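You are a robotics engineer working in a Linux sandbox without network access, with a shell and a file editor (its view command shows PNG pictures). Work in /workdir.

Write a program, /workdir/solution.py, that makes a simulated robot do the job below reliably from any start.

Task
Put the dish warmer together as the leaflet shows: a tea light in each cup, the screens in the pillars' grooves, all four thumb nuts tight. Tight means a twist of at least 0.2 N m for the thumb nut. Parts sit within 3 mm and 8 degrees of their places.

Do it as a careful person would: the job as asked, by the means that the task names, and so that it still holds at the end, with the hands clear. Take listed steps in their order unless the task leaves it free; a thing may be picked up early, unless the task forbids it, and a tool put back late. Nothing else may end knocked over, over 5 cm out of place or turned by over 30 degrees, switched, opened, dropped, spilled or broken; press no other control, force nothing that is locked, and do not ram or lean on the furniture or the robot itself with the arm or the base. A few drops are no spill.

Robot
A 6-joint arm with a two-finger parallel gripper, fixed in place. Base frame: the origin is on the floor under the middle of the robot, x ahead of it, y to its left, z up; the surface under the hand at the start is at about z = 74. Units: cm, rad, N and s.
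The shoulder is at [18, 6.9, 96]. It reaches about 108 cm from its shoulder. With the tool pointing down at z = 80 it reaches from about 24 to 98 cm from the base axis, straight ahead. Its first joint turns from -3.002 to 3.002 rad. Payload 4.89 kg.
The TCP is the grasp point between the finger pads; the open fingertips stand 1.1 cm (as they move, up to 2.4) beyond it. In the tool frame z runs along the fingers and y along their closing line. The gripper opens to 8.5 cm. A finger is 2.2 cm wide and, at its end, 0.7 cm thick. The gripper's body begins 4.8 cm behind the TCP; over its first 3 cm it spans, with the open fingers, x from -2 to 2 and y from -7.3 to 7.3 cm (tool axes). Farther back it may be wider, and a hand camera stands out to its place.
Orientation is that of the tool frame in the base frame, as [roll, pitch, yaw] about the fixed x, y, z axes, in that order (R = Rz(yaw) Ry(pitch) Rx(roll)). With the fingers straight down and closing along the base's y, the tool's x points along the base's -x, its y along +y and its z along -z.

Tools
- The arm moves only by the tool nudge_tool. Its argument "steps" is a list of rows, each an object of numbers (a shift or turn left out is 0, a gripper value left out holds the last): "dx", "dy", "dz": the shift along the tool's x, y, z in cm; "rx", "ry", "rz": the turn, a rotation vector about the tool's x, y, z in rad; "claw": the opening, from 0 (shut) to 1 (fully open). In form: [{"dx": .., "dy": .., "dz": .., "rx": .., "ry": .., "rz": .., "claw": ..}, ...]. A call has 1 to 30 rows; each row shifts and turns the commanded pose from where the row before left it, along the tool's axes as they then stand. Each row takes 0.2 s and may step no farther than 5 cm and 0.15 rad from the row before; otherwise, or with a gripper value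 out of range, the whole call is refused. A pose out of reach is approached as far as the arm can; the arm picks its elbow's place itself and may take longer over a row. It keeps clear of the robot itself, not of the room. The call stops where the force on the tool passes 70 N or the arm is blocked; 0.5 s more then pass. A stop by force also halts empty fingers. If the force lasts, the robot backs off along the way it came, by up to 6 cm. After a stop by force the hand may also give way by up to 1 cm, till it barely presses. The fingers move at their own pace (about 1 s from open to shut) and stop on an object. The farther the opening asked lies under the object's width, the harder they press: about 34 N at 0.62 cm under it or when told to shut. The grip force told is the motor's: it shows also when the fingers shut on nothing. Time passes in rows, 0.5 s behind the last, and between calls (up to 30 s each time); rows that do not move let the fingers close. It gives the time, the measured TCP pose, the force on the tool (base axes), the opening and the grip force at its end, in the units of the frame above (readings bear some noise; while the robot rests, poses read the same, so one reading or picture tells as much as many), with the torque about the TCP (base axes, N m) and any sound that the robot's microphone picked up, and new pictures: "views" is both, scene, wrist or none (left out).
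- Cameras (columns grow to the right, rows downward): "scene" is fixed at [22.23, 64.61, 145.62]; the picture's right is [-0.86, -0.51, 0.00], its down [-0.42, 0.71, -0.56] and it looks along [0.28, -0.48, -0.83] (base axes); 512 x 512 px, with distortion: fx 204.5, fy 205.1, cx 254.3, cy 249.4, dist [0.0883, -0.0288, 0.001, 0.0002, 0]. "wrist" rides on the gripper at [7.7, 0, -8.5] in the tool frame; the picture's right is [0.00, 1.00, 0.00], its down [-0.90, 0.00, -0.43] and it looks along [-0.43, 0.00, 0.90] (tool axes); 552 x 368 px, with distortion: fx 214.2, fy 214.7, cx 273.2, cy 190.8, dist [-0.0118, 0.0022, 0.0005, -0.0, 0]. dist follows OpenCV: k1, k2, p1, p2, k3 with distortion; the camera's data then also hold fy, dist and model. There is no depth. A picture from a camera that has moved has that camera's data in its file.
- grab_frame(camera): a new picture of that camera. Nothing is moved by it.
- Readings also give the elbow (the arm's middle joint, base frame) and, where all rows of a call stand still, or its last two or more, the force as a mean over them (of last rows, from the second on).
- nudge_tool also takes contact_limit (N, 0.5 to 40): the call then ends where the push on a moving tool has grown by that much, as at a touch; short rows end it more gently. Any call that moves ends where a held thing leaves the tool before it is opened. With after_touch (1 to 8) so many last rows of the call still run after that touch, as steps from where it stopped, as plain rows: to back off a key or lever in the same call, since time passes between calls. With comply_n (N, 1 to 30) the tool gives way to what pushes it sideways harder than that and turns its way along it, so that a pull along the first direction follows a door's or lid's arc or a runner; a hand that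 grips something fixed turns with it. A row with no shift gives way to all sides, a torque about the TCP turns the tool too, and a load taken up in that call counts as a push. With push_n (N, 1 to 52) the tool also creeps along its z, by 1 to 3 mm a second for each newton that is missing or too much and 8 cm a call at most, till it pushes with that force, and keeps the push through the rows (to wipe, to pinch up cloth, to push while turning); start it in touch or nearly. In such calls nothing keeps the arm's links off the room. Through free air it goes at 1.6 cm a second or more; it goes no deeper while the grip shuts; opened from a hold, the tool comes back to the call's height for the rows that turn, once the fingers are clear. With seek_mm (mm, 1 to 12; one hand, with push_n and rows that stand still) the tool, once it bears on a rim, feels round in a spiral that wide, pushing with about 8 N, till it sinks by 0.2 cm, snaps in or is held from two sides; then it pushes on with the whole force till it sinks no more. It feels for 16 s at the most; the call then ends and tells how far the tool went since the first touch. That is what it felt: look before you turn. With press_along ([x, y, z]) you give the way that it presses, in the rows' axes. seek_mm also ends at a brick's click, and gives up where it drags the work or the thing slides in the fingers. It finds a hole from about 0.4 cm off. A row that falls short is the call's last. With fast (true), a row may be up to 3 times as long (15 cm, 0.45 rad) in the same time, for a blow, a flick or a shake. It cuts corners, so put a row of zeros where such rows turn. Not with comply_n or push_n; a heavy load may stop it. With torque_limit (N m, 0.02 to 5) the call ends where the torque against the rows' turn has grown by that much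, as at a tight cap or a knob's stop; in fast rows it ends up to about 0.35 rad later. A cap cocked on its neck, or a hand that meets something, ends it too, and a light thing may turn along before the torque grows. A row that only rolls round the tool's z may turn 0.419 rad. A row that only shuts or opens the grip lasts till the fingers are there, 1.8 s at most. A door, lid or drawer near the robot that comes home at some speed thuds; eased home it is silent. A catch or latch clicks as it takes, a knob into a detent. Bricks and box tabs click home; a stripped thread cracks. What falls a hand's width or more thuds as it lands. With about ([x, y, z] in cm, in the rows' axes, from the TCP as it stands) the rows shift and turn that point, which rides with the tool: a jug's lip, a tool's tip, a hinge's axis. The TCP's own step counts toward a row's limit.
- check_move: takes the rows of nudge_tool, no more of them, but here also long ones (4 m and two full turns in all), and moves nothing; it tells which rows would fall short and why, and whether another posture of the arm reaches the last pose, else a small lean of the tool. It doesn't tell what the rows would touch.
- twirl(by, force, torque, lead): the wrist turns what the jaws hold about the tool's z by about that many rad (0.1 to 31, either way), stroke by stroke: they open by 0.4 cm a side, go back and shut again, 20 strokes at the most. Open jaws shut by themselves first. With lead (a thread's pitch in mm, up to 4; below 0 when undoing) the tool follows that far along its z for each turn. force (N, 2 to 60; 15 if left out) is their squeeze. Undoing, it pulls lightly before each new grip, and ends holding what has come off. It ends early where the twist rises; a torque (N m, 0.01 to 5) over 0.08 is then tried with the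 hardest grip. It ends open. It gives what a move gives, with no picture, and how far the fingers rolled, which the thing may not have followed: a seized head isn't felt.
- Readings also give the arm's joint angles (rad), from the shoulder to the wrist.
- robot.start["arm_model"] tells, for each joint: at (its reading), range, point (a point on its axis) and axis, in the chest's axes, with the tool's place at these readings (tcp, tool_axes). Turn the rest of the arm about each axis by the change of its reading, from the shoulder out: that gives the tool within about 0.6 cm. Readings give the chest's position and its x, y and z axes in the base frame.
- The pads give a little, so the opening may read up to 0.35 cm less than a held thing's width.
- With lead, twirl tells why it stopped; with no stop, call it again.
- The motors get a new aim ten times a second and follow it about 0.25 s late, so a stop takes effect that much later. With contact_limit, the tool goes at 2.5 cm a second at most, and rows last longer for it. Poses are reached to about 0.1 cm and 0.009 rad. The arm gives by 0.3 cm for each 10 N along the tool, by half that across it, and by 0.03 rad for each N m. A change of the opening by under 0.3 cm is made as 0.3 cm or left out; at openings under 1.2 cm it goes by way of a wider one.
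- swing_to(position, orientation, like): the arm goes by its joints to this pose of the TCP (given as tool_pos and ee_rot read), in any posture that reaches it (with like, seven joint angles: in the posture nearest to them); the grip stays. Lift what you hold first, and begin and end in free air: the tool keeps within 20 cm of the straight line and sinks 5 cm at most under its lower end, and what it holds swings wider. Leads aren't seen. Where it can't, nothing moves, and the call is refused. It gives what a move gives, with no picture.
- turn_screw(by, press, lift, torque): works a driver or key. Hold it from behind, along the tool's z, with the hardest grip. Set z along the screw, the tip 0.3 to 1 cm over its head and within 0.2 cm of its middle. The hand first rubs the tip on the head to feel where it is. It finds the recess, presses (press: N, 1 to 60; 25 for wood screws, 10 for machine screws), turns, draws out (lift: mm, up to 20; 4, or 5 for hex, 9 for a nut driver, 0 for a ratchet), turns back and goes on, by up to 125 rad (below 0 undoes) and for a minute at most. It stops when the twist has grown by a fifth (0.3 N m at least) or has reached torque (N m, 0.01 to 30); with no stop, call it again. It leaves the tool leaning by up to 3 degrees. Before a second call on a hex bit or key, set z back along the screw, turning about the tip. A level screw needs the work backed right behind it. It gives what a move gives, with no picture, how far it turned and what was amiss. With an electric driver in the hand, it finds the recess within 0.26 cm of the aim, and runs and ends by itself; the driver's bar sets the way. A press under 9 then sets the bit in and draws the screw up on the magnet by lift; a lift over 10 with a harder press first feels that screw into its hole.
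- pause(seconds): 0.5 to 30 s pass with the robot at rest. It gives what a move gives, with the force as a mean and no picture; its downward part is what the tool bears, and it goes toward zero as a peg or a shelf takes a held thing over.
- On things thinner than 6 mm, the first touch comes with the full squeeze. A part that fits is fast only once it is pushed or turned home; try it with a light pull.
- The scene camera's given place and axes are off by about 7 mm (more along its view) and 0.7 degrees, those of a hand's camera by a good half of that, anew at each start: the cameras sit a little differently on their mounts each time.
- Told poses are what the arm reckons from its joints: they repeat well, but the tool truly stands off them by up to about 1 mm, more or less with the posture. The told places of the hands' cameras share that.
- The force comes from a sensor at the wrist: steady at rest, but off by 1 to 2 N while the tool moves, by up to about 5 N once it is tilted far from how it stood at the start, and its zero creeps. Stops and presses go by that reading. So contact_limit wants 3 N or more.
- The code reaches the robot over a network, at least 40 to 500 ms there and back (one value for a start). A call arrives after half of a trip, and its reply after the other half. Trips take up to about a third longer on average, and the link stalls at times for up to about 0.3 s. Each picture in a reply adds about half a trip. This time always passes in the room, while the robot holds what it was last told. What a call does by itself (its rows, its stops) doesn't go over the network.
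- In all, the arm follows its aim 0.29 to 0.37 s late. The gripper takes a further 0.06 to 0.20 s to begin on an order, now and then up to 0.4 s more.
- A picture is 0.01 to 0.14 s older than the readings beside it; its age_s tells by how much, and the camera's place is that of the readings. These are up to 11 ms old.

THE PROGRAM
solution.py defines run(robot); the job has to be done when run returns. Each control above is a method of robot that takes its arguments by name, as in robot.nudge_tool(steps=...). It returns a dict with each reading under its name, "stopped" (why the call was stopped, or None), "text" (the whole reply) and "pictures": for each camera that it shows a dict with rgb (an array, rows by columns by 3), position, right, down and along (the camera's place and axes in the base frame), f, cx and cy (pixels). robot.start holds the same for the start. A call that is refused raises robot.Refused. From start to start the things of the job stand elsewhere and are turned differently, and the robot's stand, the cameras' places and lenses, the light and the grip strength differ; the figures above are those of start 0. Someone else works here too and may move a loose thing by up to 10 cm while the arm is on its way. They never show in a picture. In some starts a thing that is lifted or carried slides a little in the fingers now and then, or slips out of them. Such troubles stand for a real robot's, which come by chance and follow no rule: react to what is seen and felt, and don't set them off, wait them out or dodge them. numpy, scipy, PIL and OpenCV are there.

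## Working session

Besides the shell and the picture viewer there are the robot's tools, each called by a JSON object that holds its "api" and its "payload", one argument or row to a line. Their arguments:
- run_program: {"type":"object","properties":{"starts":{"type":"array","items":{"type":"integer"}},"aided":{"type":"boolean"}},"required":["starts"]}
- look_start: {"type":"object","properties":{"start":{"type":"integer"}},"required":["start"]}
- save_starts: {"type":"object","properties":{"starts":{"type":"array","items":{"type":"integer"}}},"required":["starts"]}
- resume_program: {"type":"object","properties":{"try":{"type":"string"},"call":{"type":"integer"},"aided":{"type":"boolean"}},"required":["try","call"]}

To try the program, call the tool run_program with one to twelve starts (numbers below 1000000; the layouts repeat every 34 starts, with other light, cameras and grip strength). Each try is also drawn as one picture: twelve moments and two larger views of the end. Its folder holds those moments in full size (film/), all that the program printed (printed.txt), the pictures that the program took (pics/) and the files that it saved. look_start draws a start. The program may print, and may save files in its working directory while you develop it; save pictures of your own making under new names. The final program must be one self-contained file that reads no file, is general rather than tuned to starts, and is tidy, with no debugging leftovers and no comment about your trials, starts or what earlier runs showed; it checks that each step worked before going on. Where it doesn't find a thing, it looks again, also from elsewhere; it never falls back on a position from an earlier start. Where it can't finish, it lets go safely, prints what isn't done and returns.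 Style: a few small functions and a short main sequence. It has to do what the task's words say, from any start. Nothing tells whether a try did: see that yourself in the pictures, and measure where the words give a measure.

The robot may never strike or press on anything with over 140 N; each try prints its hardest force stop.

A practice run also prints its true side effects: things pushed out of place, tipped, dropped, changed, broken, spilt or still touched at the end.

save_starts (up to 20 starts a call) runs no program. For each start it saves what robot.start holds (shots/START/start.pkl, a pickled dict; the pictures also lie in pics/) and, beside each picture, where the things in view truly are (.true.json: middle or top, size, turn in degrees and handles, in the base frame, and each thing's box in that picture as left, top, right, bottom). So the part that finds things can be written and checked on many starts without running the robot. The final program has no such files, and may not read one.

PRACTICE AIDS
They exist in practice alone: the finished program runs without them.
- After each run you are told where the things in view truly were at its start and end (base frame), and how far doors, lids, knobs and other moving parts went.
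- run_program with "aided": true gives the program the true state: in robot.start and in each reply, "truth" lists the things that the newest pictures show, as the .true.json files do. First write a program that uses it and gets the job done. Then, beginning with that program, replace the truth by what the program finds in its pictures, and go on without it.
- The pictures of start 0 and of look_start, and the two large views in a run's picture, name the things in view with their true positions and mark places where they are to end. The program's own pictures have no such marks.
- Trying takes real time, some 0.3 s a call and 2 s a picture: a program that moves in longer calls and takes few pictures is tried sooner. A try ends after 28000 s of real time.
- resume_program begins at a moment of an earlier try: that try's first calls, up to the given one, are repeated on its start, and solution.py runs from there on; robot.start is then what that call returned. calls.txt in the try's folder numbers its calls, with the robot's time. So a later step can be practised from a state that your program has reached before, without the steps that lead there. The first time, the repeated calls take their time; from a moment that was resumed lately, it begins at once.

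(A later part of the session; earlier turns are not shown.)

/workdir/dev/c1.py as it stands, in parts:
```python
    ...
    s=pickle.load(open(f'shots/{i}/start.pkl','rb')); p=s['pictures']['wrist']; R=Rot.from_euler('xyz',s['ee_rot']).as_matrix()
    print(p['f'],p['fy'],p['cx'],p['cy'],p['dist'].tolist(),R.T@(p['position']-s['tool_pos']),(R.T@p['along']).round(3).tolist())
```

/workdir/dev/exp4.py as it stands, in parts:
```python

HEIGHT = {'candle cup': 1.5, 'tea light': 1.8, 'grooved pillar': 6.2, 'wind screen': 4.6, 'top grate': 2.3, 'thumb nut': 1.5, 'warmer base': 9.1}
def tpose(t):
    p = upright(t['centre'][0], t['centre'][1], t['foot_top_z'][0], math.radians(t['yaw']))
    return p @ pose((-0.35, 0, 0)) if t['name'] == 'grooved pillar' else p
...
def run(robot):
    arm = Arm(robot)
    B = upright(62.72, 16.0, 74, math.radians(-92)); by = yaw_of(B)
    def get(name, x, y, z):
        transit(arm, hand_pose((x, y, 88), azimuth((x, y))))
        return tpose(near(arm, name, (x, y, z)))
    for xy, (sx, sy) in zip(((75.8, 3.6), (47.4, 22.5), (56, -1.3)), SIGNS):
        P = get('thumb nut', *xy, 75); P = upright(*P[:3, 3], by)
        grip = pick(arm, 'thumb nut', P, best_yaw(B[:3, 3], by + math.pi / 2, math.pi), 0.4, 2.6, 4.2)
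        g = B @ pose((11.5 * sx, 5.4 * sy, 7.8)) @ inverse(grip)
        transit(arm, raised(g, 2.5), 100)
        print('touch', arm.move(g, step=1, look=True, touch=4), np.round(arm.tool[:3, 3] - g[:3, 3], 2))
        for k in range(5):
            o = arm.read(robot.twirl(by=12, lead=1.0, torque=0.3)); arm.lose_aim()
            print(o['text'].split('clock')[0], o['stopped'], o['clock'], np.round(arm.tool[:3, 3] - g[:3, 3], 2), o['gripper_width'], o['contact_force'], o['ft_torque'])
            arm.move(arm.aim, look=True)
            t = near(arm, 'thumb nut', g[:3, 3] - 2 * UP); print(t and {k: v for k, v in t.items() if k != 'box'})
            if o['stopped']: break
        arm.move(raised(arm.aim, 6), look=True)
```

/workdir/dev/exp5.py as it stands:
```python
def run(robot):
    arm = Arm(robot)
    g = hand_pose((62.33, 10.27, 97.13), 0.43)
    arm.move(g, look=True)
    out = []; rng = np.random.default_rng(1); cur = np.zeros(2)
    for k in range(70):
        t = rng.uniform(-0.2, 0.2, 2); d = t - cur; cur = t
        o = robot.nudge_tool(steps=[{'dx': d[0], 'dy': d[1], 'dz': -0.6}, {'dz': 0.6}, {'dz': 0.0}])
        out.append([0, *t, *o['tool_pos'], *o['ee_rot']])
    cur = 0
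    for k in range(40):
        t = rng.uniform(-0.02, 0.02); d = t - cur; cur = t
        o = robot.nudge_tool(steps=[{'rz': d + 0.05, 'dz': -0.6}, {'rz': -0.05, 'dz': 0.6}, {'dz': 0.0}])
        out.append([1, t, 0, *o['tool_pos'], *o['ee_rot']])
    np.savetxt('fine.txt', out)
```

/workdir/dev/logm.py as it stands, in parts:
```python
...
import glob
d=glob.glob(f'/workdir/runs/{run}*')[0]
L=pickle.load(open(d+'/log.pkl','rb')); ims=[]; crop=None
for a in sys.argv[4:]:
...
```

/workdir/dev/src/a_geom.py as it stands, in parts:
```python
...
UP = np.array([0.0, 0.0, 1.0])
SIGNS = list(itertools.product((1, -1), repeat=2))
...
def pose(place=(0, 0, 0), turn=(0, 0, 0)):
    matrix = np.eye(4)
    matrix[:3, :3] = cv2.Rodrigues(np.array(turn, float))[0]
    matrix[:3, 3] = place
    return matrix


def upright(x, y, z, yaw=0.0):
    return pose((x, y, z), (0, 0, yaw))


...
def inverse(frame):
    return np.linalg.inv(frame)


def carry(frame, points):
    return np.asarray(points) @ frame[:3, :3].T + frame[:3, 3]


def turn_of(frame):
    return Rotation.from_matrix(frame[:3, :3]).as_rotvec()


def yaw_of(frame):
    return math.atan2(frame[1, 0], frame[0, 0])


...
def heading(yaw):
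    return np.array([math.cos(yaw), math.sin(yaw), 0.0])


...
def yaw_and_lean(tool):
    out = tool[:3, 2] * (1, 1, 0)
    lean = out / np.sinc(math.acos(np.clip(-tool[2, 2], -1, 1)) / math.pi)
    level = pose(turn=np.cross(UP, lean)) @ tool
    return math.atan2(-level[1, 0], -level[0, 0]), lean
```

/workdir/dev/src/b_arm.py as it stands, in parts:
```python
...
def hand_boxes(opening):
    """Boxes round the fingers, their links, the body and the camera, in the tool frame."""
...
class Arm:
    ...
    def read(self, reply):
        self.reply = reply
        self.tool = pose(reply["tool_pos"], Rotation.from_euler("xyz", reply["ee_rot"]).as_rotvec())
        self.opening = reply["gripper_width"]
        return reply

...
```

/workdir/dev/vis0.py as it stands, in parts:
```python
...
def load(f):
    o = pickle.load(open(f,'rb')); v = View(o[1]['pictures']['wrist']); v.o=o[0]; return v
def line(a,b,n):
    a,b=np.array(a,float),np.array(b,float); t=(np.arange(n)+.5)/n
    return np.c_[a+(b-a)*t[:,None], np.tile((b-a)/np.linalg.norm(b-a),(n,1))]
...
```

View /workdir/dev/out/a.jpg

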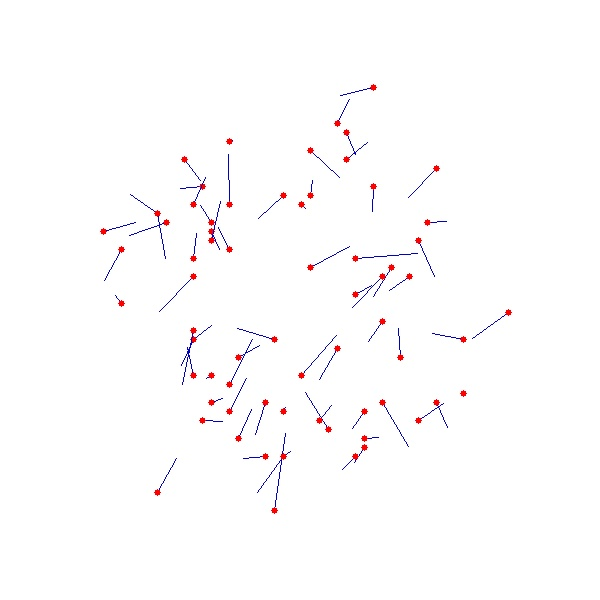

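```bash
cd /workdir; cat > dev/src/c_parts.py <<'EOF'
# ---------------------------------------------------------------- the parts

PLATE_TOP, RING_TOP, ROD_TOP, CUP_FLOOR, PILLAR_HEIGHT, RAIL = 1.2, 1.7, 9.1, 0.5, 6.2, 0.4
RINGS = (-6.8, 0.0, 6.8)
RODS = [(11.5 * sx, 5.4 * sy) for sx, sy in SIGNS]
BARS = (-6.9, -2.3, 2.3, 6.9)


def circle(radius, x=0.0, y=0.0):
    angles = np.linspace(0, 2 * math.pi, int(12 + 10 * radius), endpoint=False)
    return (x, y) + radius / math.cos(angles[1] / 2) * np.c_[np.cos(angles), np.sin(angles)]


def oblong(half_x, half_y, x=0.0, y=0.0):
    return (x, y) + np.array([(-1, -1), (1, -1), (1, 1), (-1, 1)]) * (half_x, half_y)


def spread(start, end, spacing):
    count = max(1, round(np.linalg.norm(np.subtract(end, start)) / spacing))
    return np.linspace(start, end, 2 * count + 1)[1::2]


def prism(outline, low, high, spacing=0.3, creases=True):
    """Samples of a prism's edges: point, tangent, the normals of the two faces, and whether the
    edge shows when both faces do."""
    ends = np.roll(outline, -1, axis=0)
    ways = np.array([heading(math.atan2(y, x)) for x, y in ends - outline])
    outs, rows = np.cross(ways, UP), []
    for start, end, way, out, before in zip(outline, ends, ways, outs, np.roll(outs, 1, axis=0)):
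        for point in spread(start, end, spacing):
            rows += [[*point, high, *way, *UP, *out, creases], [*point, low, *way, *-UP, *out, creases]]
        for z in spread(low, high, 1.5 * spacing):
            rows.append([*start, z, *UP, *before, *out, creases and before @ out < 0.5])
    return np.array(rows, float)


def rim(outline, z, facing=1):
    """Samples of a hole's edge in a face that looks up (1) or down (-1)."""
    rows = prism(outline, z, z)
    rows = rows[rows[:, 8] == facing]
    rows[:, 9:12] = rows[:, 6:9]
    return rows


def block(outline, low, high):
    return [(*outline.min(0), low), (*outline.max(0), high)]


def round_blocks(radius, high):
    return [block(oblong(radius * math.cos(a), radius * math.sin(a)), 0, high) for a in (0.4, 0.8, 1.2)]


class Kind:
    """What one sort of part looks like. period is the turn about z that leaves it the same."""

    def __init__(self, name, count, colour, period, edges, blocks):
        self.name, self.count, self.colour, self.period = name, count, colour, period
        self.edges, self.blocks = np.vstack(edges), np.array(blocks, float)
        self.points = np.unique(self.edges[:, :3], axis=0)
        self.middle = (self.points.min(0) + self.points.max(0)) / 2
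        self.size = np.ptp(self.points, axis=0)


PILLAR_OUTLINE = np.array([(-1, -1), (1.7, -1), (1.7, -0.22), (1, -0.22), (1, 0.22), (1.7, 0.22), (1.7, 1), (-1, 1)])
GRATE_BLOCKS = ([(oblong(13.5, 1.4, y=y), 0, RAIL) for y in (-5.5, 5.5)]
                + [(oblong(0.45, 6.9, x=x), RAIL, 2.3) for x in BARS])

BASE = Kind("base", 1, "dark", math.pi,
            [prism(oblong(13.5, 7.5), 0.6, PLATE_TOP, 0.6, False)]
            + [prism(circle(0.35, *rod), PLATE_TOP, ROD_TOP, 0.8, False) for rod in RODS],
            [block(oblong(13.5, 7.5), 0, PLATE_TOP)])
CUP = Kind("cup", 3, "teal", 0, [prism(circle(2.4), 0, 1.5, 0.4), rim(circle(2.0), 1.5)],
           round_blocks(2.4, 1.5))
TEA = Kind("tea light", 3, "pale", 0, [prism(circle(1.9), 0, 1.5, 0.4)], round_blocks(1.9, 1.5))
PILLAR = Kind("pillar", 4, "pale", 2 * math.pi,
              [prism(PILLAR_OUTLINE, 0, PILLAR_HEIGHT), rim(circle(0.42), PILLAR_HEIGHT), rim(circle(0.42), 0, -1)],
              [block(oblong(1, 1), 0, PILLAR_HEIGHT)]
              + [block(oblong(0.35, 0.39, 1.35, y), 0, PILLAR_HEIGHT) for y in (-0.61, 0.61)])
SCREEN = Kind("screen", 2, "copper", math.pi, [prism(oblong(10.4, 0.15), 0, 4.6, 0.3, False)],
              [block(oblong(10.4, 0.15), 0, 4.6)])
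GRATE = Kind("grate", 1, "red", math.pi,
             [prism(*part, 0.6, False) for part in GRATE_BLOCKS] + [rim(circle(0.47, *rod), RAIL) for rod in RODS],
             [block(*part) for part in GRATE_BLOCKS])
NUT = Kind("thumb nut", 4, "brass", 0,
           [prism(circle(1.32), 0, 1.5), rim(circle(0.39), 1.5), rim(circle(0.39), 0, -1)], round_blocks(1.32, 1.5))
KINDS = (BASE, CUP, TEA, PILLAR, SCREEN, GRATE, NUT)


class Thing:
    """One part and where it is believed to be. seat is its place on the base, once it sits there."""

    def __init__(self, kind, at):
        self.kind, self.pose, self.seat = kind, at, None

    @property
    def middle(self):
        return carry(self.pose, self.kind.middle)

    @property
    def points(self):
        return carry(self.pose, self.kind.points)


EOF
cat > dev/src/d_view.py <<'EOF'
# ---------------------------------------------------------------- pictures

def ramp(value, zero, one):
    return np.clip((value - zero) / (one - zero), 0, 1)


def sample(image, pixels):
    flat = np.asarray(pixels, np.float32).reshape(-1, pixels.shape[-2], 2)
    found = cv2.remap(image, flat, None, cv2.INTER_LINEAR)
    return found.reshape(pixels.shape[:-1] + image.shape[2:])


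class View:
    """A picture of the wrist camera. mount is the camera's true pose relative to the told one."""

    def __init__(self, picture, tool, opening, mount):
        self.picture, self.tool = picture, tool
        self.told = pose(picture["position"])
        self.told[:3, :3] = Rotation.from_matrix(np.c_[picture["right"], picture["down"], picture["along"]]).as_matrix()
        self.camera = self.told @ mount
        rgb = picture["rgb"].astype(np.float32)
        self.light = (rgb / 255) ** 2.2
        self.log = np.log(cv2.GaussianBlur(rgb, (0, 0), 0.8) + 6)
        self.clear = np.zeros(rgb.shape[:2], np.float32)
        self.clear[3:-3, 3:-3] = 1
        for box in hand_boxes(opening)[:7]:
            corners = self.project(carry(tool, list(itertools.product(*box.T))))
            cv2.fillConvexPoly(self.clear, cv2.convexHull(corners.round().astype(np.int32)), 0)

    def project(self, points, camera=None):
        local = carry(inverse(self.camera if camera is None else camera), points)
        x, y = (local[..., i] / np.maximum(local[..., 2], 0.01) for i in (0, 1))
        k1, k2, p1, p2, k3 = self.picture["dist"]
        r = np.minimum(x * x + y * y, 4)
        radial = 1 + r * (k1 + r * (k2 + r * k3))
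        return np.stack([self.picture["f"] * (x * radial + 2 * p1 * x * y + p2 * (r + 2 * x * x)) + self.picture["cx"],
                         self.picture["fy"] * (y * radial + p1 * (r + 2 * y * y) + 2 * p2 * x * y) + self.picture["cy"]], -1)

    def hidden(self, points, things):
        """Which points lie behind a block of one of the things."""
        covered = np.zeros(len(points), bool)
        for thing in things:
            to_part = inverse(thing.pose)
            start = carry(to_part, points)[:, None]
            ray = carry(to_part, self.camera[:3, 3]) - start + 1e-9
            low, high = ((thing.kind.blocks[:, i] + inset - start) / ray for i, inset in ((0, 0.04), (1, -0.04)))
            enter, leave = np.minimum(low, high).max(2), np.maximum(low, high).min(2)
            covered |= ((enter < leave) & (leave > 0) & (enter < 1)).any(1)
        return covered

    def edges(self, thing, others=()):
        """The thing's edge samples in this picture: points, their normals in the picture, and the
        share of its edges that nothing covers."""
        edges = thing.kind.edges
        eye = carry(inverse(thing.pose), self.camera[:3, 3]) - edges[:, :3]
        first, second = ((eye * edges[:, i:i + 3]).sum(1) > 0 for i in (6, 9))
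        edges = edges[(first != second) | (first & second & (edges[:, 12] > 0))]
        edges = edges[~self.hidden(carry(thing.pose, edges[:, :3]), [thing])]
        points = carry(thing.pose, edges[:, :3])
        pixels = self.project(points)
        tangents = self.project(carry(thing.pose, edges[:, :3] + 0.01 * edges[:, 3:6])) - pixels
        normals = tangents[:, ::-1] * (1, -1) / (np.linalg.norm(tangents, axis=1, keepdims=True) + 1e-9)
        shown = (sample(self.clear, pixels) > 0.9) & ~self.hidden(points, others)
        return points[shown], normals[shown], shown.mean()

    def nearest_edges(self, pixels, normals, reach):
        """For each pixel, how far along its normal the likeliest edge lies, and that edge's contrast."""
        steps = np.arange(-reach - 1, reach + 1.01, 0.25)
        lines = pixels[:, None] + steps[:, None] * normals[:, None]
        along = (normals[:, ::-1] * (1, -1))[:, None]
        profile = sum(sample(self.light, lines + k * along) for k in (-1, 0, 1)) / 3
        profile = cv2.GaussianBlur(profile, (5, 1), 1.2)
        slope = np.linalg.norm(profile[:, 4:] - profile[:, :-4], axis=2)
        contrast = (slope / (np.linalg.norm(profile[:, 2:-2], axis=2) + 0.03))[:, 1:-1]
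        before, here, after = slope[:, :-2], slope[:, 1:-1], slope[:, 2:]
        contrast = contrast * ((here >= after) & (here > before))
        offsets = steps[3:-3] + 0.125 * (after - before) / np.maximum(2 * here - before - after, 1e-6)
        best = np.arange(len(pixels)), np.argmax(contrast * np.exp(-(steps[3:-3] / reach) ** 2), axis=1)
        return np.clip(offsets[best], -reach, reach), contrast[best]


def nudged(frame, change):
    """The motion that shifts and turns by change, in the axes of frame."""
    return frame @ pose(change[:3], change[3:]) @ inverse(frame)


def fit(thing, views, frame, doubt, others=(), mount_doubt=(0,) * 6, reaches=(3, 2, 1.5)):
    """Moves the thing so that its edges lie on those in the pictures. doubt is how far it may shift
    and turn in the axes of frame. With mount_doubt the camera's mount is corrected too."""
    doubt = np.r_[doubt, mount_doubt]
    probes = np.diag(doubt)[doubt > 0] * 1e-3
    start, cameras, total = thing.pose, [view.camera for view in views], np.zeros(len(probes))
    for reach in reaches:
        found = []
        for view in views:
            points, normals, _ = view.edges(thing, others)
            if len(points):
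                pixels = view.project(points)
                moves = [view.project(carry(nudged(frame, p[:6]), points), view.camera @ pose(p[6:9], p[9:])) - pixels
                         for p in probes]
                found.append(np.c_[(*view.nearest_edges(pixels, normals, reach), (moves * normals).sum(2).T * 1e3)])
        if not found:
            return
        found = np.vstack(found)
        offsets, contrast, slopes = found[:, 0], found[:, 1], found[:, 2:]
        step = np.zeros(len(probes))
        for width in np.geomspace(reach, 0.5, 6):
            weights = ramp(contrast, 0.03, 0.2) / (1 + ((offsets - slopes @ step) / width) ** 2) ** 2 / 0.5 ** 2
            step = np.linalg.solve(slopes.T * weights @ slopes + np.eye(len(step)), slopes.T * weights @ offsets - total)
        total += step
        change = total @ probes * 1e3
        thing.pose = nudged(frame, change[:6]) @ start
        for view, camera in zip(views, cameras):
            view.camera = camera @ pose(change[6:9], change[9:])


EOF
cat > dev/dv.py <<'EOF'
import sys,pickle,glob,time,math
import numpy as np,cv2
np.set_printoptions(precision=3,suppress=True,linewidth=170)
for _f in sorted(glob.glob('/workdir/dev/src/[a-z]_*.py')): exec(compile(open(_f).read(),_f,'exec'))
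NAMES={'candle cup':CUP,'tea light':TEA,'grooved pillar':PILLAR,'wind screen':SCREEN,'top grate':GRATE,'thumb nut':NUT,'warmer base':BASE}
def loadlog(run):
    return pickle.load(open(glob.glob(f'/workdir/runs/{run}*')[0]+'/log.pkl','rb'))
def toolof(s): return pose(s['tool_pos'],Rotation.from_euler('xyz',s['ee_rot']).as_rotvec())
def viewof(e,mount=np.eye(4)):
    p=dict(e['pic'],rgb=cv2.imdecode(e['png'],1)); v=View(p,toolof(e['state']),e['state']['gripper_width'],mount); v.e=e; return v
def tthing(t):
    k=NAMES[t['name']]; p=upright(t['centre'][0],t['centre'][1],t['foot_top_z'][0],math.radians(t['yaw']))
    return Thing(k,p@pose((-0.35,0,0)) if k is PILLAR else p)
def draw(v,things,sc=3,pad=14,box=None,others=()):
    uv=[v.project(v.edges(t,others)[0]) for t in things]; uv=np.vstack(uv+[np.zeros((0,2))]); h,w=v.clear.shape
    if box is None:
        if len(uv)==0: box=(0,0,w,h)
        else: box=(*np.clip(uv.min(0)-pad,0,[w-2,h-2]).astype(int),*np.clip(uv.max(0)+pad,2,[w,h]).astype(int))
    x0,y0,x1,y1=box
    im=cv2.resize(v.picture['rgb'][y0:y1,x0:x1,::-1],None,fx=sc,fy=sc,interpolation=cv2.INTER_CUBIC)
    for p in uv: cv2.circle(im,tuple(((p-[x0,y0]+.5)*sc-.5).round().astype(int).tolist()),1 if sc>2 else 0,(0,255,0),-1)
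    return im
def tile(ims,cols,out='/workdir/dev/out/a.jpg'):
    rows=[]
    for r in range(0,len(ims),cols):
        h=max(i.shape[0] for i in ims[r:r+cols]); rows.append(np.hstack([cv2.copyMakeBorder(i,0,h-i.shape[0]+2,0,2,0) for i in ims[r:r+cols]]))
    w=max(r.shape[1] for r in rows)
    cv2.imwrite(out,np.vstack([cv2.copyMakeBorder(r,0,0,0,w-r.shape[1],0) for r in rows]),[1,92])
EOF
cat > dev/t1.py <<'EOF'
exec(open('/workdir/dev/dv.py').read())
for run in ('007_start0','007_start1','007_start8'):
    L=[e for e in loadlog(run) if 'png' in e]
    V=[viewof(e) for e in L[-6:]]
    T=[tthing(t) for t in L[-6]['truth']]; b=[t for t in T if t.kind is BASE][0]; p0=b.pose.copy()
    for zd in (0,1):
        for v in V: v.camera=v.told.copy()
        b.pose=p0.copy(); t0=time.time()
        fit(b,V,b.pose.copy(),(1,1,zd,0,0,.05),[t for t in T if t is not b],(.5,.5,.5,.01,.01,.01),(9,6,4,2,1.5,1.5))
        m=inverse(V[0].told)@V[0].camera
        print(run,zd,b.pose[:3,3]-p0[:3,3],yaw_of(b.pose)-yaw_of(p0),m[:3,3],turn_of(m)*1000,round(time.time()-t0,2))
    if run=='007_start0':
        ims=[draw(v,[b],3) for v in V[2:4]]
        ims+=[np.uint8(v.picture['rgb'][:,:,::-1]*(0.6+0.4*v.clear[...,None])+60*(1-v.clear[...,None])*[0,0,1]) for v in V[:1]]
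        tile(ims,3)
EOF
python dev/t1.py
```

```text
007_start0 0 [0.121 0.034 0.   ] -0.0008020734843279254 [ 0.242  0.649 -0.435] [ 4.452  0.395 -2.798] 0.14
007_start0 1 [ 0.121  0.034 -0.007] -0.0008420183482988897 [ 0.243  0.639 -0.43 ] [ 4.253  0.33  -2.786] 0.14
007_start1 0 [ 0.048 -0.02   0.   ] -0.006435135820256566 [0.365 0.288 0.793] [-5.736  6.409  1.571] 0.13
007_start1 1 [ 0.049 -0.02  -0.019] -0.004623577462535611 [0.359 0.276 0.808] [-5.849  7.142 -0.087] 0.14
007_start8 0 [-0.042 -0.026  0.   ] -0.003937461722998137 [-0.07   0.207 -0.169] [ 3.493 -3.321  4.38 ] 0.13
007_start8 1 [-0.036 -0.027 -0.132] -0.00010720258899699076 [-0.088  0.145 -0.054] [ 3.399 -1.635  0.693] 0.13
```

View /workdir/dev/out/a.jpg

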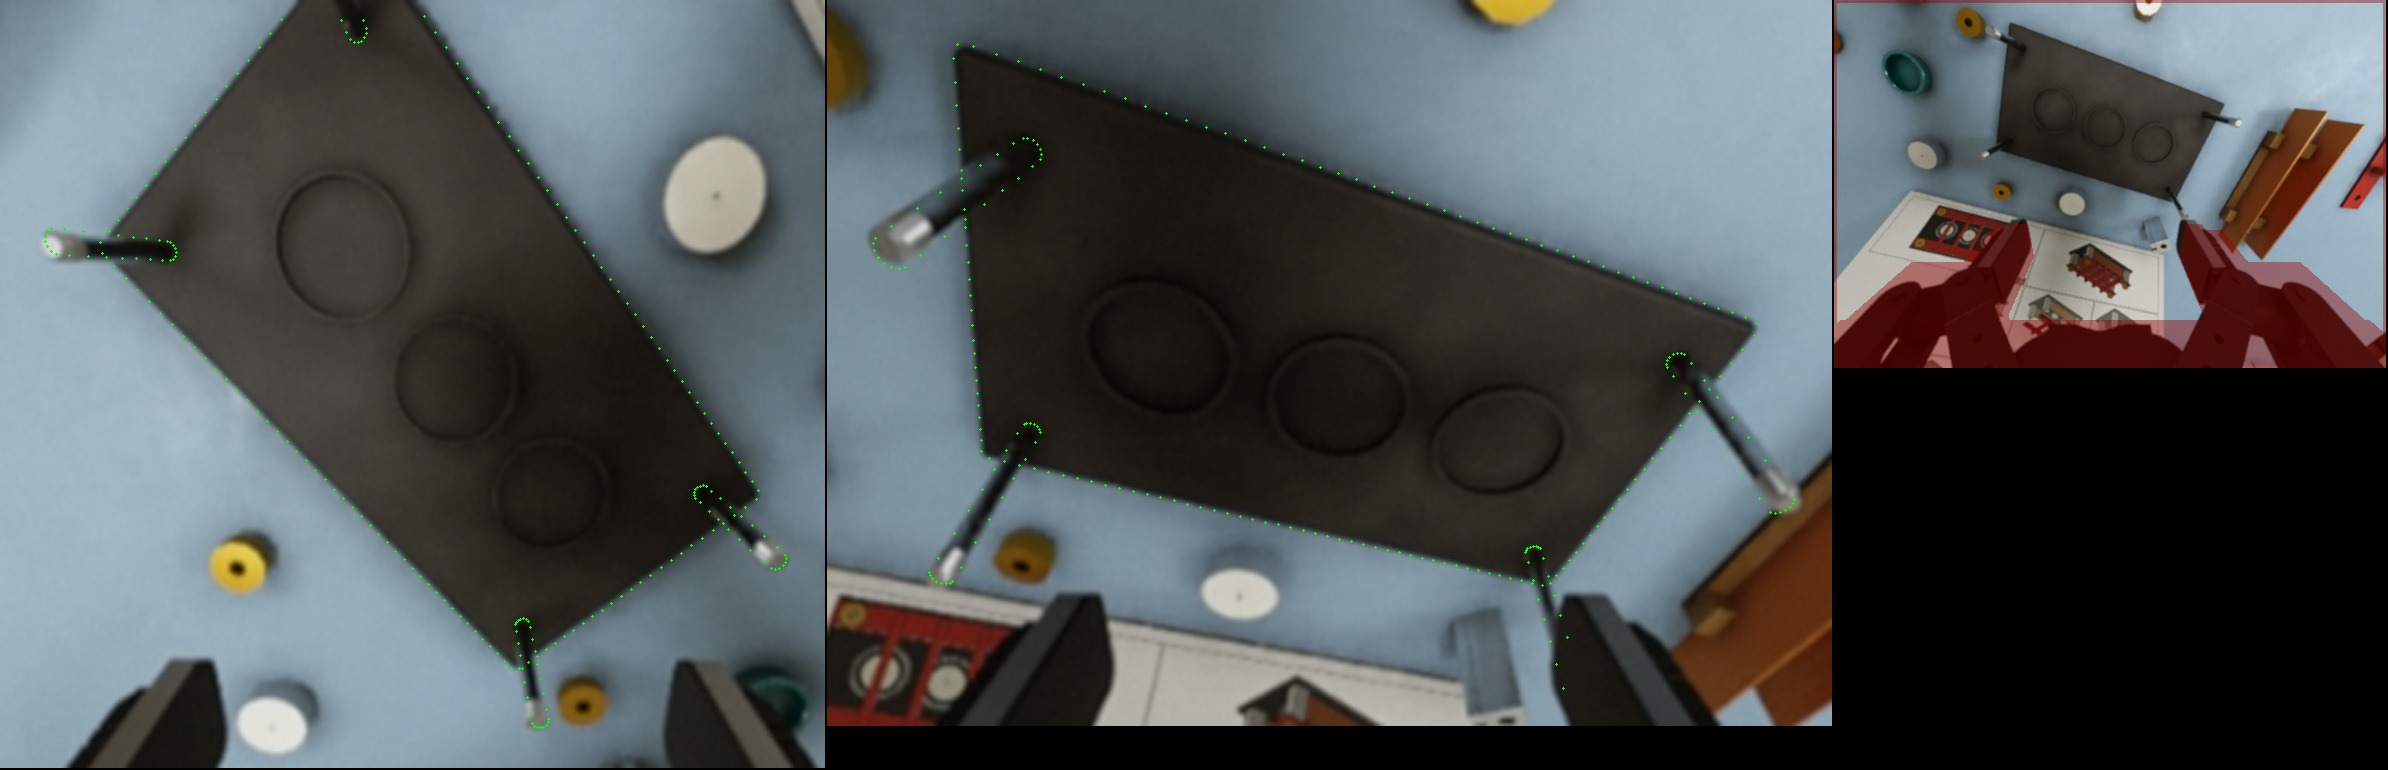

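```bash
cd /workdir; cat > dev/m3.py <<'EOF'
exec(open('/workdir/dev/dv.py').read())
def ba(build,x0,names,items,reaches=(3,2,1.5,1.2,1.2),mount=False,sig=0.15):
    """items: list of (thing, views, others, doubt6). Joint fit of shape params and poses."""
    x=np.array(x0,float); n=len(x)
    for reach in reaches:
        K=build(x); dK=[build(x+1e-5*e).edges for e in np.eye(n)]
        rowsJ=[];offs=[];cons=[];N=n+6+6*len(items)
        for ii,(t,views,others,doubt) in enumerate(items):
            t.kind=K
            for v in views:
                pts,nr,_=v.edges(t,others)
                if not len(pts): continue
                loc=carry(inverse(t.pose),pts); idx=[np.argmin(((K.edges[:,:3]-p)**2).sum(1)) for p in loc]
                px=v.project(pts); o,c=v.nearest_edges(px,nr,reach); J=np.zeros((len(pts),N))
                for j in range(n): J[:,j]=((v.project(carry(t.pose,dK[j][idx,:3]))-px)*nr).sum(1)/1e-5
                for j in range(6):
                    e=np.eye(6)[j]*1e-5
                    if mount: J[:,n+j]=((v.project(pts,v.camera@pose(e[:3],e[3:]))-px)*nr).sum(1)/1e-5
                    if doubt[j]: J[:,n+6+6*ii+j]=((v.project(carry(nudged(t.pose,e),pts))-px)*nr).sum(1)/1e-5
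                rowsJ.append(J);offs.append(o);cons.append(c)
        J=np.vstack(rowsJ);o=np.concatenate(offs);c=np.concatenate(cons); d=np.zeros(N)
        for wd in np.geomspace(reach,0.5,6):
            w=ramp(c,.03,.2)/(1+((o-J@d)/wd)**2)**2/.25
            H=J.T*w@J+np.diag([sig**-2]*n+([4]*3+[1e4]*3)*(1+len(items))); d=np.linalg.solve(H,J.T*w@o+np.r_[(np.array(x0)-x)/sig**2,np.zeros(N-n)])
        x+=d[:n]; done=set()
        for ii,(t,views,_,_) in enumerate(items):
            t.pose=nudged(t.pose,d[n+6+6*ii:][:6])@t.pose
            for v in views:
                if id(v) not in done: v.camera=v.camera@pose(d[n:n+3],d[n+3:n+6]); done.add(id(v))
    r=o-J@d; sd=np.sqrt(np.diag(np.linalg.inv(H)))
    print(' '.join(f'{a}={b:.3f}({s:.3f})' for a,b,s in zip(names.split(),x,sd)),'rms',np.sqrt((w*r*r).sum()/w.sum()).round(2),'inl',(w.sum()/4/len(w)).round(2))
    return x
def fixcircle(r,r0,x=0,y=0): return (circle(r0)*r/r0)+(x,y)
def bbase(x): return Kind('base',1,'dark',0,[prism(oblong(x[0],x[1]),x[2],x[3],.6013,False)]+[prism(fixcircle(x[4],.35,sx*x[6],sy*x[7]),1.2,x[5],.8,False) for sx,sy in SIGNS],[block(oblong(x[0],x[1]),x[2],x[3])])
if __name__=='__main__':
  for run in ('007_start0','007_start1','007_start8'):
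    L=[e for e in loadlog(run) if 'png' in e]
    V=[viewof(e) for e in L]
    T=[tthing(t) for t in L[-6]['truth']]; b=[t for t in T if t.kind is BASE][0]; p0=b.pose.copy(); O=[t for t in T if t is not b]
    fit(b,V[-6:],b.pose.copy(),(1,1,0,0,0,.05),O,(.5,.5,.5,.01,.01,.01),(9,6,4,2,1.5,1.5))
    m=inverse(V[-1].told)@V[-1].camera
    for v in V: v.camera=v.told@m
    ba(bbase,[13.5,7.5,.6,1.2,.35,9.1,11.5,5.4],'hx hy lo hi r top rx ry',[(b,V,O,(1,1,0,0,0,1))],mount=True)
    m=inverse(V[-1].told)@V[-1].camera; print(b.pose[:3,3]-p0[:3,3],yaw_of(b.pose)-yaw_of(p0),m[:3,3],turn_of(m)*1000); np.save(f'dev/mount_{run[4:]}.npy',m)
EOF
python dev/m3.py
```

```text
hx=13.564(0.007) hy=7.534(0.005) lo=0.594(0.024) hi=1.049(0.016) r=0.346(0.003) top=9.112(0.019) rx=11.538(0.005) ry=5.512(0.004) rms 0.22 inl 0.57
[0.13  0.038 0.   ] -0.004079843535093053 [ 0.221  0.65  -0.43 ] [5.89  0.161 0.736]
hx=13.487(0.006) hy=7.486(0.004) lo=0.582(0.022) hi=1.090(0.014) r=0.362(0.003) top=9.061(0.014) rx=11.495(0.004) ry=5.497(0.003) rms 0.19 inl 0.67
[ 0.05  -0.021  0.   ] -0.006856279607849292 [0.415 0.279 0.949] [-3.996  4.792  1.589]
hx=13.493(0.006) hy=7.502(0.004) lo=0.456(0.028) hi=1.073(0.016) r=0.362(0.003) top=9.033(0.017) rx=11.497(0.005) ry=5.496(0.004) rms 0.21 inl 0.58
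[-0.04  -0.029  0.   ] 0.003882784884253976 [-0.146  0.068 -0.078] [ 0.557  1.263 -2.208]
```

```bash
cd /workdir; sed -i 's/5.4 \* sy/5.5 * sy/' dev/src/c_parts.py; cat > dev/m4.py <<'EOF'
__name__='x'
exec(open('/workdir/dev/m3.py').read())
def bb(x): return bbase([13.5+x[4],7.5+x[4],x[0],x[1],x[2],x[3],11.5,5.5])
for run in ('007_start0','007_start1','007_start8'):
    L=[e for e in loadlog(run) if 'png' in e]
    V=[viewof(e) for e in L]
    T=[tthing(t) for t in L[-6]['truth']]; b=[t for t in T if t.kind is BASE][0]; p0=b.pose.copy(); O=[t for t in T if t is not b]
    fit(b,V[-6:],b.pose.copy(),(1,1,0,0,0,.05),O,(.5,.5,.5,.01,.01,.01),(9,6,4,2,1.5,1.5))
    m=inverse(V[-1].told)@V[-1].camera
    for v in V: v.camera=v.told@m
    for W in (V[-6:],V):
        for v in V: v.camera=v.told@m
        ba(bb,[.6,1.2,.35,9.1,0],'lo hi r top grow',[(b,W,O,(1,1,0,0,0,1))],mount=True)
        m=inverse(V[-1].told)@V[-1].camera; print('   ',b.pose[:3,3]-p0[:3,3],round(yaw_of(b.pose)-yaw_of(p0),4),m[:3,3],turn_of(m)*1000)
    if run=='007_start0': m0=m;b0=b;V0=V
L=[e for e in loadlog('008') if 'png' in e and e['n']<=90]
V=[viewof(e,m0) for e in L]
ba(bb,[.6,1.2,.35,9.1,0],'lo hi r top grow',[(b0,V,[],(1,1,0,0,0,1))],mount=True)
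m=inverse(V[-1].told)@V[-1].camera; print('   ',b0.pose[:3,3],round(yaw_of(b0.pose),4),m[:3,3],turn_of(m)*1000)
for v in V0: v.camera=v.told@m
ba(bb,[.6,1.2,.35,9.1,0],'lo hi r top grow',[(b0,V+V0,[],(1,1,0,0,0,1))],mount=True)
m=inverse(V[-1].told)@V[-1].camera; print('   ',b0.pose[:3,3],round(yaw_of(b0.pose),4),m[:3,3],turn_of(m)*1000); np.save('dev/mount_start0.npy',m)
for v in V+V0:
    t=Thing(b0.kind,b0.pose.copy()); n=len(v.edges(t)[0])
    if n>100:
        fit(t,[v],t.pose.copy(),(1,1,0,0,0,.05)); print(v.e['n'],n,v.tool[:3,3],round(yaw_and_lean(v.tool)[0],2),(t.pose-b0.pose)[:3,3],round(1000*(yaw_of(t.pose)-yaw_of(b0.pose)),1))
EOF
python dev/m4.py
```

```text
lo=0.572(0.038) hi=1.115(0.023) r=0.351(0.004) top=9.092(0.027) grow=-0.011(0.007) rms 0.19 inl 0.61
    [0.118 0.038 0.   ] -0.0013 [ 0.254  0.592 -0.343] [ 4.119 -0.216 -2.226]
lo=0.547(0.024) hi=1.057(0.016) r=0.339(0.003) top=9.124(0.019) grow=0.029(0.005) rms 0.23 inl 0.55
    [0.129 0.042 0.   ] -0.0038 [ 0.222  0.631 -0.403] [5.566 0.216 0.667]
lo=0.624(0.039) hi=1.081(0.020) r=0.365(0.003) top=9.044(0.020) grow=-0.018(0.006) rms 0.17 inl 0.72
    [ 0.053 -0.017  0.   ] -0.0065 [0.376 0.261 0.949] [-4.479  6.031  1.645]
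lo=0.586(0.022) hi=1.095(0.013) r=0.361(0.003) top=9.063(0.014) grow=-0.013(0.004) rms 0.19 inl 0.67
    [ 0.051 -0.021  0.   ] -0.0068 [0.415 0.281 0.943] [-4.003  4.803  1.574]
lo=0.587(0.149) hi=1.024(0.023) r=0.366(0.003) top=9.036(0.023) grow=0.015(0.006) rms 0.19 inl 0.64
    [-0.033 -0.029  0.   ] 0.0028 [-0.143  0.086 -0.075] [ 1.645  0.728 -1.322]
lo=0.490(0.025) hi=1.073(0.015) r=0.362(0.003) top=9.036(0.017) grow=0.003(0.004) rms 0.21 inl 0.58
    [-0.039 -0.029  0.   ] 0.0039 [-0.146  0.067 -0.087] [ 0.449  1.251 -2.208]
lo=0.107(0.013) hi=1.062(0.010) r=0.374(0.002) top=9.056(0.011) grow=-0.019(0.003) rms 0.24 inl 0.45
    [62.884 16.046 74.   ] -1.6087 [ 0.01   0.493 -0.309] [2.405 4.195 1.451]
lo=0.152(0.011) hi=1.053(0.009) r=0.369(0.002) top=9.050(0.010) grow=-0.011(0.002) rms 0.26 inl 0.44
    [62.833 16.048 74.   ] -1.6094 [ 0.082  0.505 -0.314] [3.018 3.382 1.162]
0 137 [ 37.65 -28.2  102.77] 0.0 [0.051 0.095 0.   ] 3.3
1 229 [ 54.97  10.04 103.01] 0.2 [ 0.038 -0.054  0.   ] -0.7
2 204 [ 55.    40.   102.93] 0.6 [-0.028  0.023  0.   ] -3.3
38 117 [62.58  9.28 80.61] 1.54 [-0.026  0.018  0.   ] 2.6
39 110 [62.54  9.24 78.05] 1.54 [-0.044 -0.001  0.   ] 1.5
40 110 [62.54  9.24 78.05] 1.54 [-0.041 -0.001  0.   ] 1.1
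41 116 [62.49  9.24 82.68] 1.54 [-0.022  0.002  0.   ] 1.1
71 131 [74.68 14.19 84.16] 1.54 [0.023 0.003 0.   ] 0.6
74 133 [74.7  14.19 85.19] 1.54 [0.014 0.005 0.   ] 0.2
77 117 [62.38  9.23 81.17] 1.54 [-0.021  0.002  0.   ] 1.1
78 112 [62.42  9.23 79.01] 1.54 [-0.016  0.015  0.   ] 1.6
79 113 [62.42  9.23 79.01] 1.54 [-0.012  0.016  0.   ] 1.7
80 120 [62.41  9.24 83.16] 1.54 [-0.013 -0.01   0.   ] 0.9
84 171 [75.16 27.97 86.71] -0.91 [0.064 0.017 0.   ] 4.1
87 189 [75.2  27.99 87.75] -0.91 [0.058 0.009 0.   ] 4.2
90 141 [67.77  4.27 90.01] 1.53 [ 0.132 -0.133  0.   ] -9.3
0 159 [ 37.65 -28.2  102.77] 0.0 [0.04  0.098 0.   ] 2.5
1 241 [ 45.32  11.13 100.99] 0.28 [ 0.078 -0.067  0.   ] 0.6
2 192 [ 45.92  -9.16 101.  ] -0.23 [0.097 0.063 0.   ] 1.8
3 164 [ 65.56 -16.87 100.98] -0.28 [-0.057 -0.211  0.   ] -0.9
4 258 [ 69.92  -0.3  101.01] -0.01 [ 0.011 -0.035  0.   ] 1.8
5 256 [ 64.68  16.52 100.98] 0.28 [ 0.008 -0.047  0.   ] 0.8
6 222 [ 57.88  37.42 101.  ] 0.62 [-0.009  0.038  0.   ] -0.4
7 131 [ 56.67  49.65 100.99] 0.77 [-0.07   0.008  0.   ] -8.0
8 256 [65.55 16.81 94.98] 0.28 [-0.032 -0.016  0.   ] 1.0
9 209 [64.25 13.42 92.03] -1.03 [-0.089 -0.021  0.   ] -0.1
10 226 [60.67 13.79 95.03] -2.33 [0.006 0.017 0.   ] 0.2
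11 248 [58.87 14.9  90.  ] 0.28 [ 0.062 -0.063  0.   ] 1.3
12 187 [62.72 18.99 91.99] 1.57 [ 0.028 -0.032  0.   ] 0.8
13 256 [59.79 16.82 95.07] 2.88 [0.032 0.011 0.   ] 0.2
```

```bash
cd /workdir; cat > dev/m5.py <<'EOF'
exec(open('/workdir/dev/dv.py').read())
def plate(hi=1.07):
    e=prism(oblong(13.5,7.5),0.6,hi,0.3,False); e=e[(e[:,8]==1)&(np.abs(e[:,0])+np.abs(e[:,1])<20.5)]
    return Kind('base',1,'dark',0,[e],[block(oblong(13.5,7.5),0.6,hi)])
def solve(b,V,free,name,others=None,show=False):
    # params: x y yaw z | mount6 | bias f k1 cx cy grow
    names='x y yaw z mx my mz rx ry rz bias f k1 cx cy gx gy'.split(); act=[names.index(n) for n in free.split()]
    x=np.zeros(len(names)); p0=b.pose.copy(); cams=[v.camera.copy() for v in V]; pics=[dict(v.picture) for v in V]
    def setx(x):
        b.pose=nudged(p0,[x[0],x[1],x[3],0,0,x[2]])@p0
        for v,c,p in zip(V,cams,pics):
            v.camera=c@pose(x[4:7],x[7:10]); v.picture=dict(p,f=p['f']*(1+x[11]),fy=p['fy']*(1+x[11]),dist=np.array(p['dist'])+[x[12],0,0,0,0],cx=p['cx']+x[13],cy=p['cy']+x[14])
    for reach in (3,2,1.5,1.5):
        setx(x); D=[]
        for v in V:
            pts,nr,_=v.edges(b,others(v) if others else ())
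            if len(pts)>5:
                px=v.project(pts); o,c=v.nearest_edges(px,nr,reach); D.append((v,carry(inverse(b.pose),pts),nr,px,o,c))
        def pred(x):
            setx(x); return np.concatenate([((v.project(carry(b.pose,l*[1+x[15]/13.5,1+x[16]/7.5,1]))-px)*nr).sum(1)+x[10] for v,l,nr,px,o,c in D])
        o=np.concatenate([d[4] for d in D])-pred(x); c=np.concatenate([d[5] for d in D]); f0=pred(x)
        J=np.stack([(pred(x+1e-5*np.eye(len(x))[j])-f0)/1e-5 for j in act],1); d=np.zeros(len(act))
        for wd in np.geomspace(reach,0.5,6):
            w=ramp(c,.03,.2)/(1+((o-J@d)/wd)**2)**2; H=J.T*w@J+1e-6*np.eye(len(act)); d=np.linalg.solve(H,J.T*w@o)
        x[act]+=d
    r=o-J@d; setx(x); m=inverse(V[0].told)@V[0].camera
    print(name,'rms',np.sqrt((w*r*r).sum()/w.sum()).round(3),'inl',(w.mean()).round(2),b.pose[:3,3],round(yaw_of(b.pose),4),m[:3,3],turn_of(m)*1000,x[10:])
    if show:
        k=0;ims=[]
        for v,l,nr,px,_,_ in D:
            im=v.picture['rgb'][:,:,::-1].copy()
            for p,n,ri,wi in zip(px,nr,r[k:k+len(px)],w[k:k+len(px)]): cv2.line(im,tuple(p.round().astype(int).tolist()),tuple((p+n*ri*30).round().astype(int).tolist()),(0,255,0) if wi>.2 else (0,0,255),1)
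            k+=len(px); ims.append(im)
        tile(ims[:show],4)
    b.pose=p0
    for v,c,p in zip(V,cams,pics): v.camera=c; v.picture=p
    return m
if __name__=='__main__':
  for run in ('007_start8','007_start1','007_start0'):
    L=[e for e in loadlog(run) if 'png' in e]; m=np.load(f'dev/mount_{run[4:]}.npy')
    V=[viewof(e,m) for e in L]; T=[tthing(t) for t in L[-6]['truth']]; b=[t for t in T if t.kind is BASE][0]; O=[t for t in T if t is not b]
    fit(b,V[-6:],b.pose.copy(),(1,1,0,0,0,.05),O); b.kind=plate(); std='x y yaw mx my mz rx ry rz'
    solve(b,V[-6:],std,'cal6',lambda v:O); solve(b,V[-6:],std+' bias','cal6 b',lambda v:O)
    for extra in ('',' bias',' bias z',' bias f k1 cx cy',' bias gx gy'): solve(b,V,std+extra,'all'+extra,lambda v:O)
  W=[viewof(e,m) for e in loadlog('008') if 'png' in e and e['n']<=87]
  for extra in ('',' bias z',' bias f k1 cx cy',' bias gx gy'): solve(b,V+W,std+extra,'008'+extra)
  solve(b,V[-8:]+W[-4:],std+' bias','show',show=12)
EOF
python dev/m5.py
```

```text
cal6 rms 0.143 inl 0.82 [ 59.364 -19.528  74.   ] 2.7522 [-0.056  0.123 -0.071] [ 2.521 -4.111  5.418] [0. 0. 0. 0. 0. 0. 0.]
cal6 b rms 0.141 inl 0.82 [ 59.364 -19.53   74.   ] 2.7522 [-0.058  0.119 -0.121] [ 1.827 -4.076  5.438] [-0.149  0.     0.     0.     0.     0.     0.   ]
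all rms 0.16 inl 0.78 [ 59.36  -19.529  74.   ] 2.7617 [-0.136  0.073 -0.075] [ 0.732  1.09  -2.506] [0. 0. 0. 0. 0. 0. 0.]
all bias rms 0.16 inl 0.79 [ 59.361 -19.53   74.   ] 2.7617 [-0.137  0.071 -0.092] [ 0.478  1.087 -2.517] [-0.056  0.     0.     0.     0.     0.     0.   ]
all bias z rms 0.159 inl 0.79 [ 59.363 -19.531  74.114] 2.7618 [-0.137  0.126 -0.196] [ 0.666  1.1   -2.541] [-0.056  0.     0.     0.     0.     0.     0.   ]
all bias f k1 cx cy rms 0.138 inl 0.83 [ 59.364 -19.531  74.   ] 2.7619 [-0.206  0.055 -0.096] [ 2.738  0.604 -2.185] [-0.132 -0.001  0.001 -0.623 -0.706  0.     0.   ]
all bias gx gy rms 0.155 inl 0.8 [ 59.362 -19.53   74.   ] 2.7618 [-0.138  0.067 -0.081] [ 0.284  1.141 -2.555] [-0.215  0.     0.     0.     0.    -0.037 -0.022]
cal6 rms 0.131 inl 0.85 [ 65.255 -27.02   74.   ] -2.3392 [0.31  0.289 0.921] [-3.73   9.901 -3.417] [0. 0. 0. 0. 0. 0. 0.]
cal6 b rms 0.127 inl 0.85 [ 65.254 -27.02   74.   ] -2.3428 [0.318 0.3   0.961] [-2.923  8.544 -0.206] [0.116 0.    0.    0.    0.    0.    0.   ]
all rms 0.148 inl 0.82 [ 65.25  -27.023  74.   ] -2.3459 [0.407 0.303 0.947] [-3.252  4.93   1.701] [0. 0. 0. 0. 0. 0. 0.]
all bias rms 0.148 inl 0.82 [ 65.25  -27.023  74.   ] -2.3459 [0.407 0.302 0.953] [-3.2    4.92   1.709] [0.021 0.    0.    0.    0.    0.    0.   ]
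all bias z rms 0.146 inl 0.82 [ 65.25  -27.024  74.068] -2.3458 [0.405 0.343 0.896] [-2.798  5.005  1.678] [0.031 0.    0.    0.    0.    0.    0.   ]
all bias f k1 cx cy rms 0.126 inl 0.86 [ 65.253 -27.02   74.   ] -2.3454 [0.358 0.293 0.844] [-3.998  4.435  1.447] [ 0.03   0.004  0.    -0.55   0.096  0.     0.   ]
all bias gx gy rms 0.132 inl 0.84 [ 65.251 -27.022  74.   ] -2.3457 [0.409 0.277 0.955] [-4.383  4.92   1.509] [-0.443  0.     0.     0.     0.    -0.064 -0.066]
cal6 rms 0.151 inl 0.79 [62.824 16.038 74.   ] -1.6024 [ 0.246  0.637 -0.314] [ 5.88   1.46  -6.655] [0. 0. 0. 0. 0. 0. 0.]
cal6 b rms 0.149 inl 0.79 [62.824 16.038 74.   ] -1.6052 [ 0.256  0.645 -0.28 ] [ 6.487  0.269 -4.031] [0.085 0.    0.    0.    0.    0.    0.   ]
all rms 0.172 inl 0.74 [62.827 16.034 74.   ] -1.6085 [ 0.188  0.631 -0.32 ] [ 5.695  1.477 -0.129] [0. 0. 0. 0. 0. 0. 0.]
all bias rms 0.175 inl 0.74 [62.828 16.036 74.   ] -1.6087 [ 0.197  0.648 -0.348] [ 5.913  1.174 -0.016] [-0.078  0.     0.     0.     0.     0.     0.   ]
all bias z rms 0.174 inl 0.74 [62.828 16.036 74.049] -1.6087 [ 0.194  0.677 -0.39 ] [ 6.206  1.25  -0.017] [-0.072  0.     0.     0.     0.     0.     0.   ]
all bias f k1 cx cy rms 0.157 inl 0.78 [62.828 16.037 74.   ] -1.6093 [ 0.155  0.662 -0.107] [ 6.904 -1.28   0.41 ] [ 0.003 -0.006 -0.001 -0.857 -0.005  0.     0.   ]
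all bias gx gy rms 0.178 inl 0.74 [62.831 16.034 74.   ] -1.6098 [ 0.214  0.757 -0.444] [8.698 0.289 0.819] [0.232 0.    0.    0.    0.    0.103 0.074]
008 rms 0.222 inl 0.6 [62.84 16.06 74.  ] -1.6093 [ 0.081  0.529 -0.344] [3.115 3.139 0.9  ] [0. 0. 0. 0. 0. 0. 0.]
008 bias z rms 0.223 inl 0.6 [62.84  16.06  73.972] -1.6093 [ 0.082  0.514 -0.322] [2.973 3.112 0.951] [-0.016  0.     0.     0.     0.     0.     0.   ]
008 bias f k1 cx cy rms 0.206 inl 0.65 [62.843 16.078 74.   ] -1.6086 [ 0.046  0.526 -0.302] [7.033 0.081 0.453] [-0.23  -0.003  0.    -1.304 -1.208  0.     0.   ]
008 bias gx gy rms 0.222 inl 0.6 [62.84  16.058 74.   ] -1.6092 [ 0.08   0.518 -0.341] [2.767 3.189 0.846] [-0.04   0.     0.     0.     0.    -0.002 -0.007]
show rms 0.158 inl 0.74 [62.824 16.042 74.   ] -1.6117 [ 0.34   0.569 -0.355] [ 3.35  -4.122  1.188] [-0.067  0.     0.     0.     0.     0.     0.   ]
```

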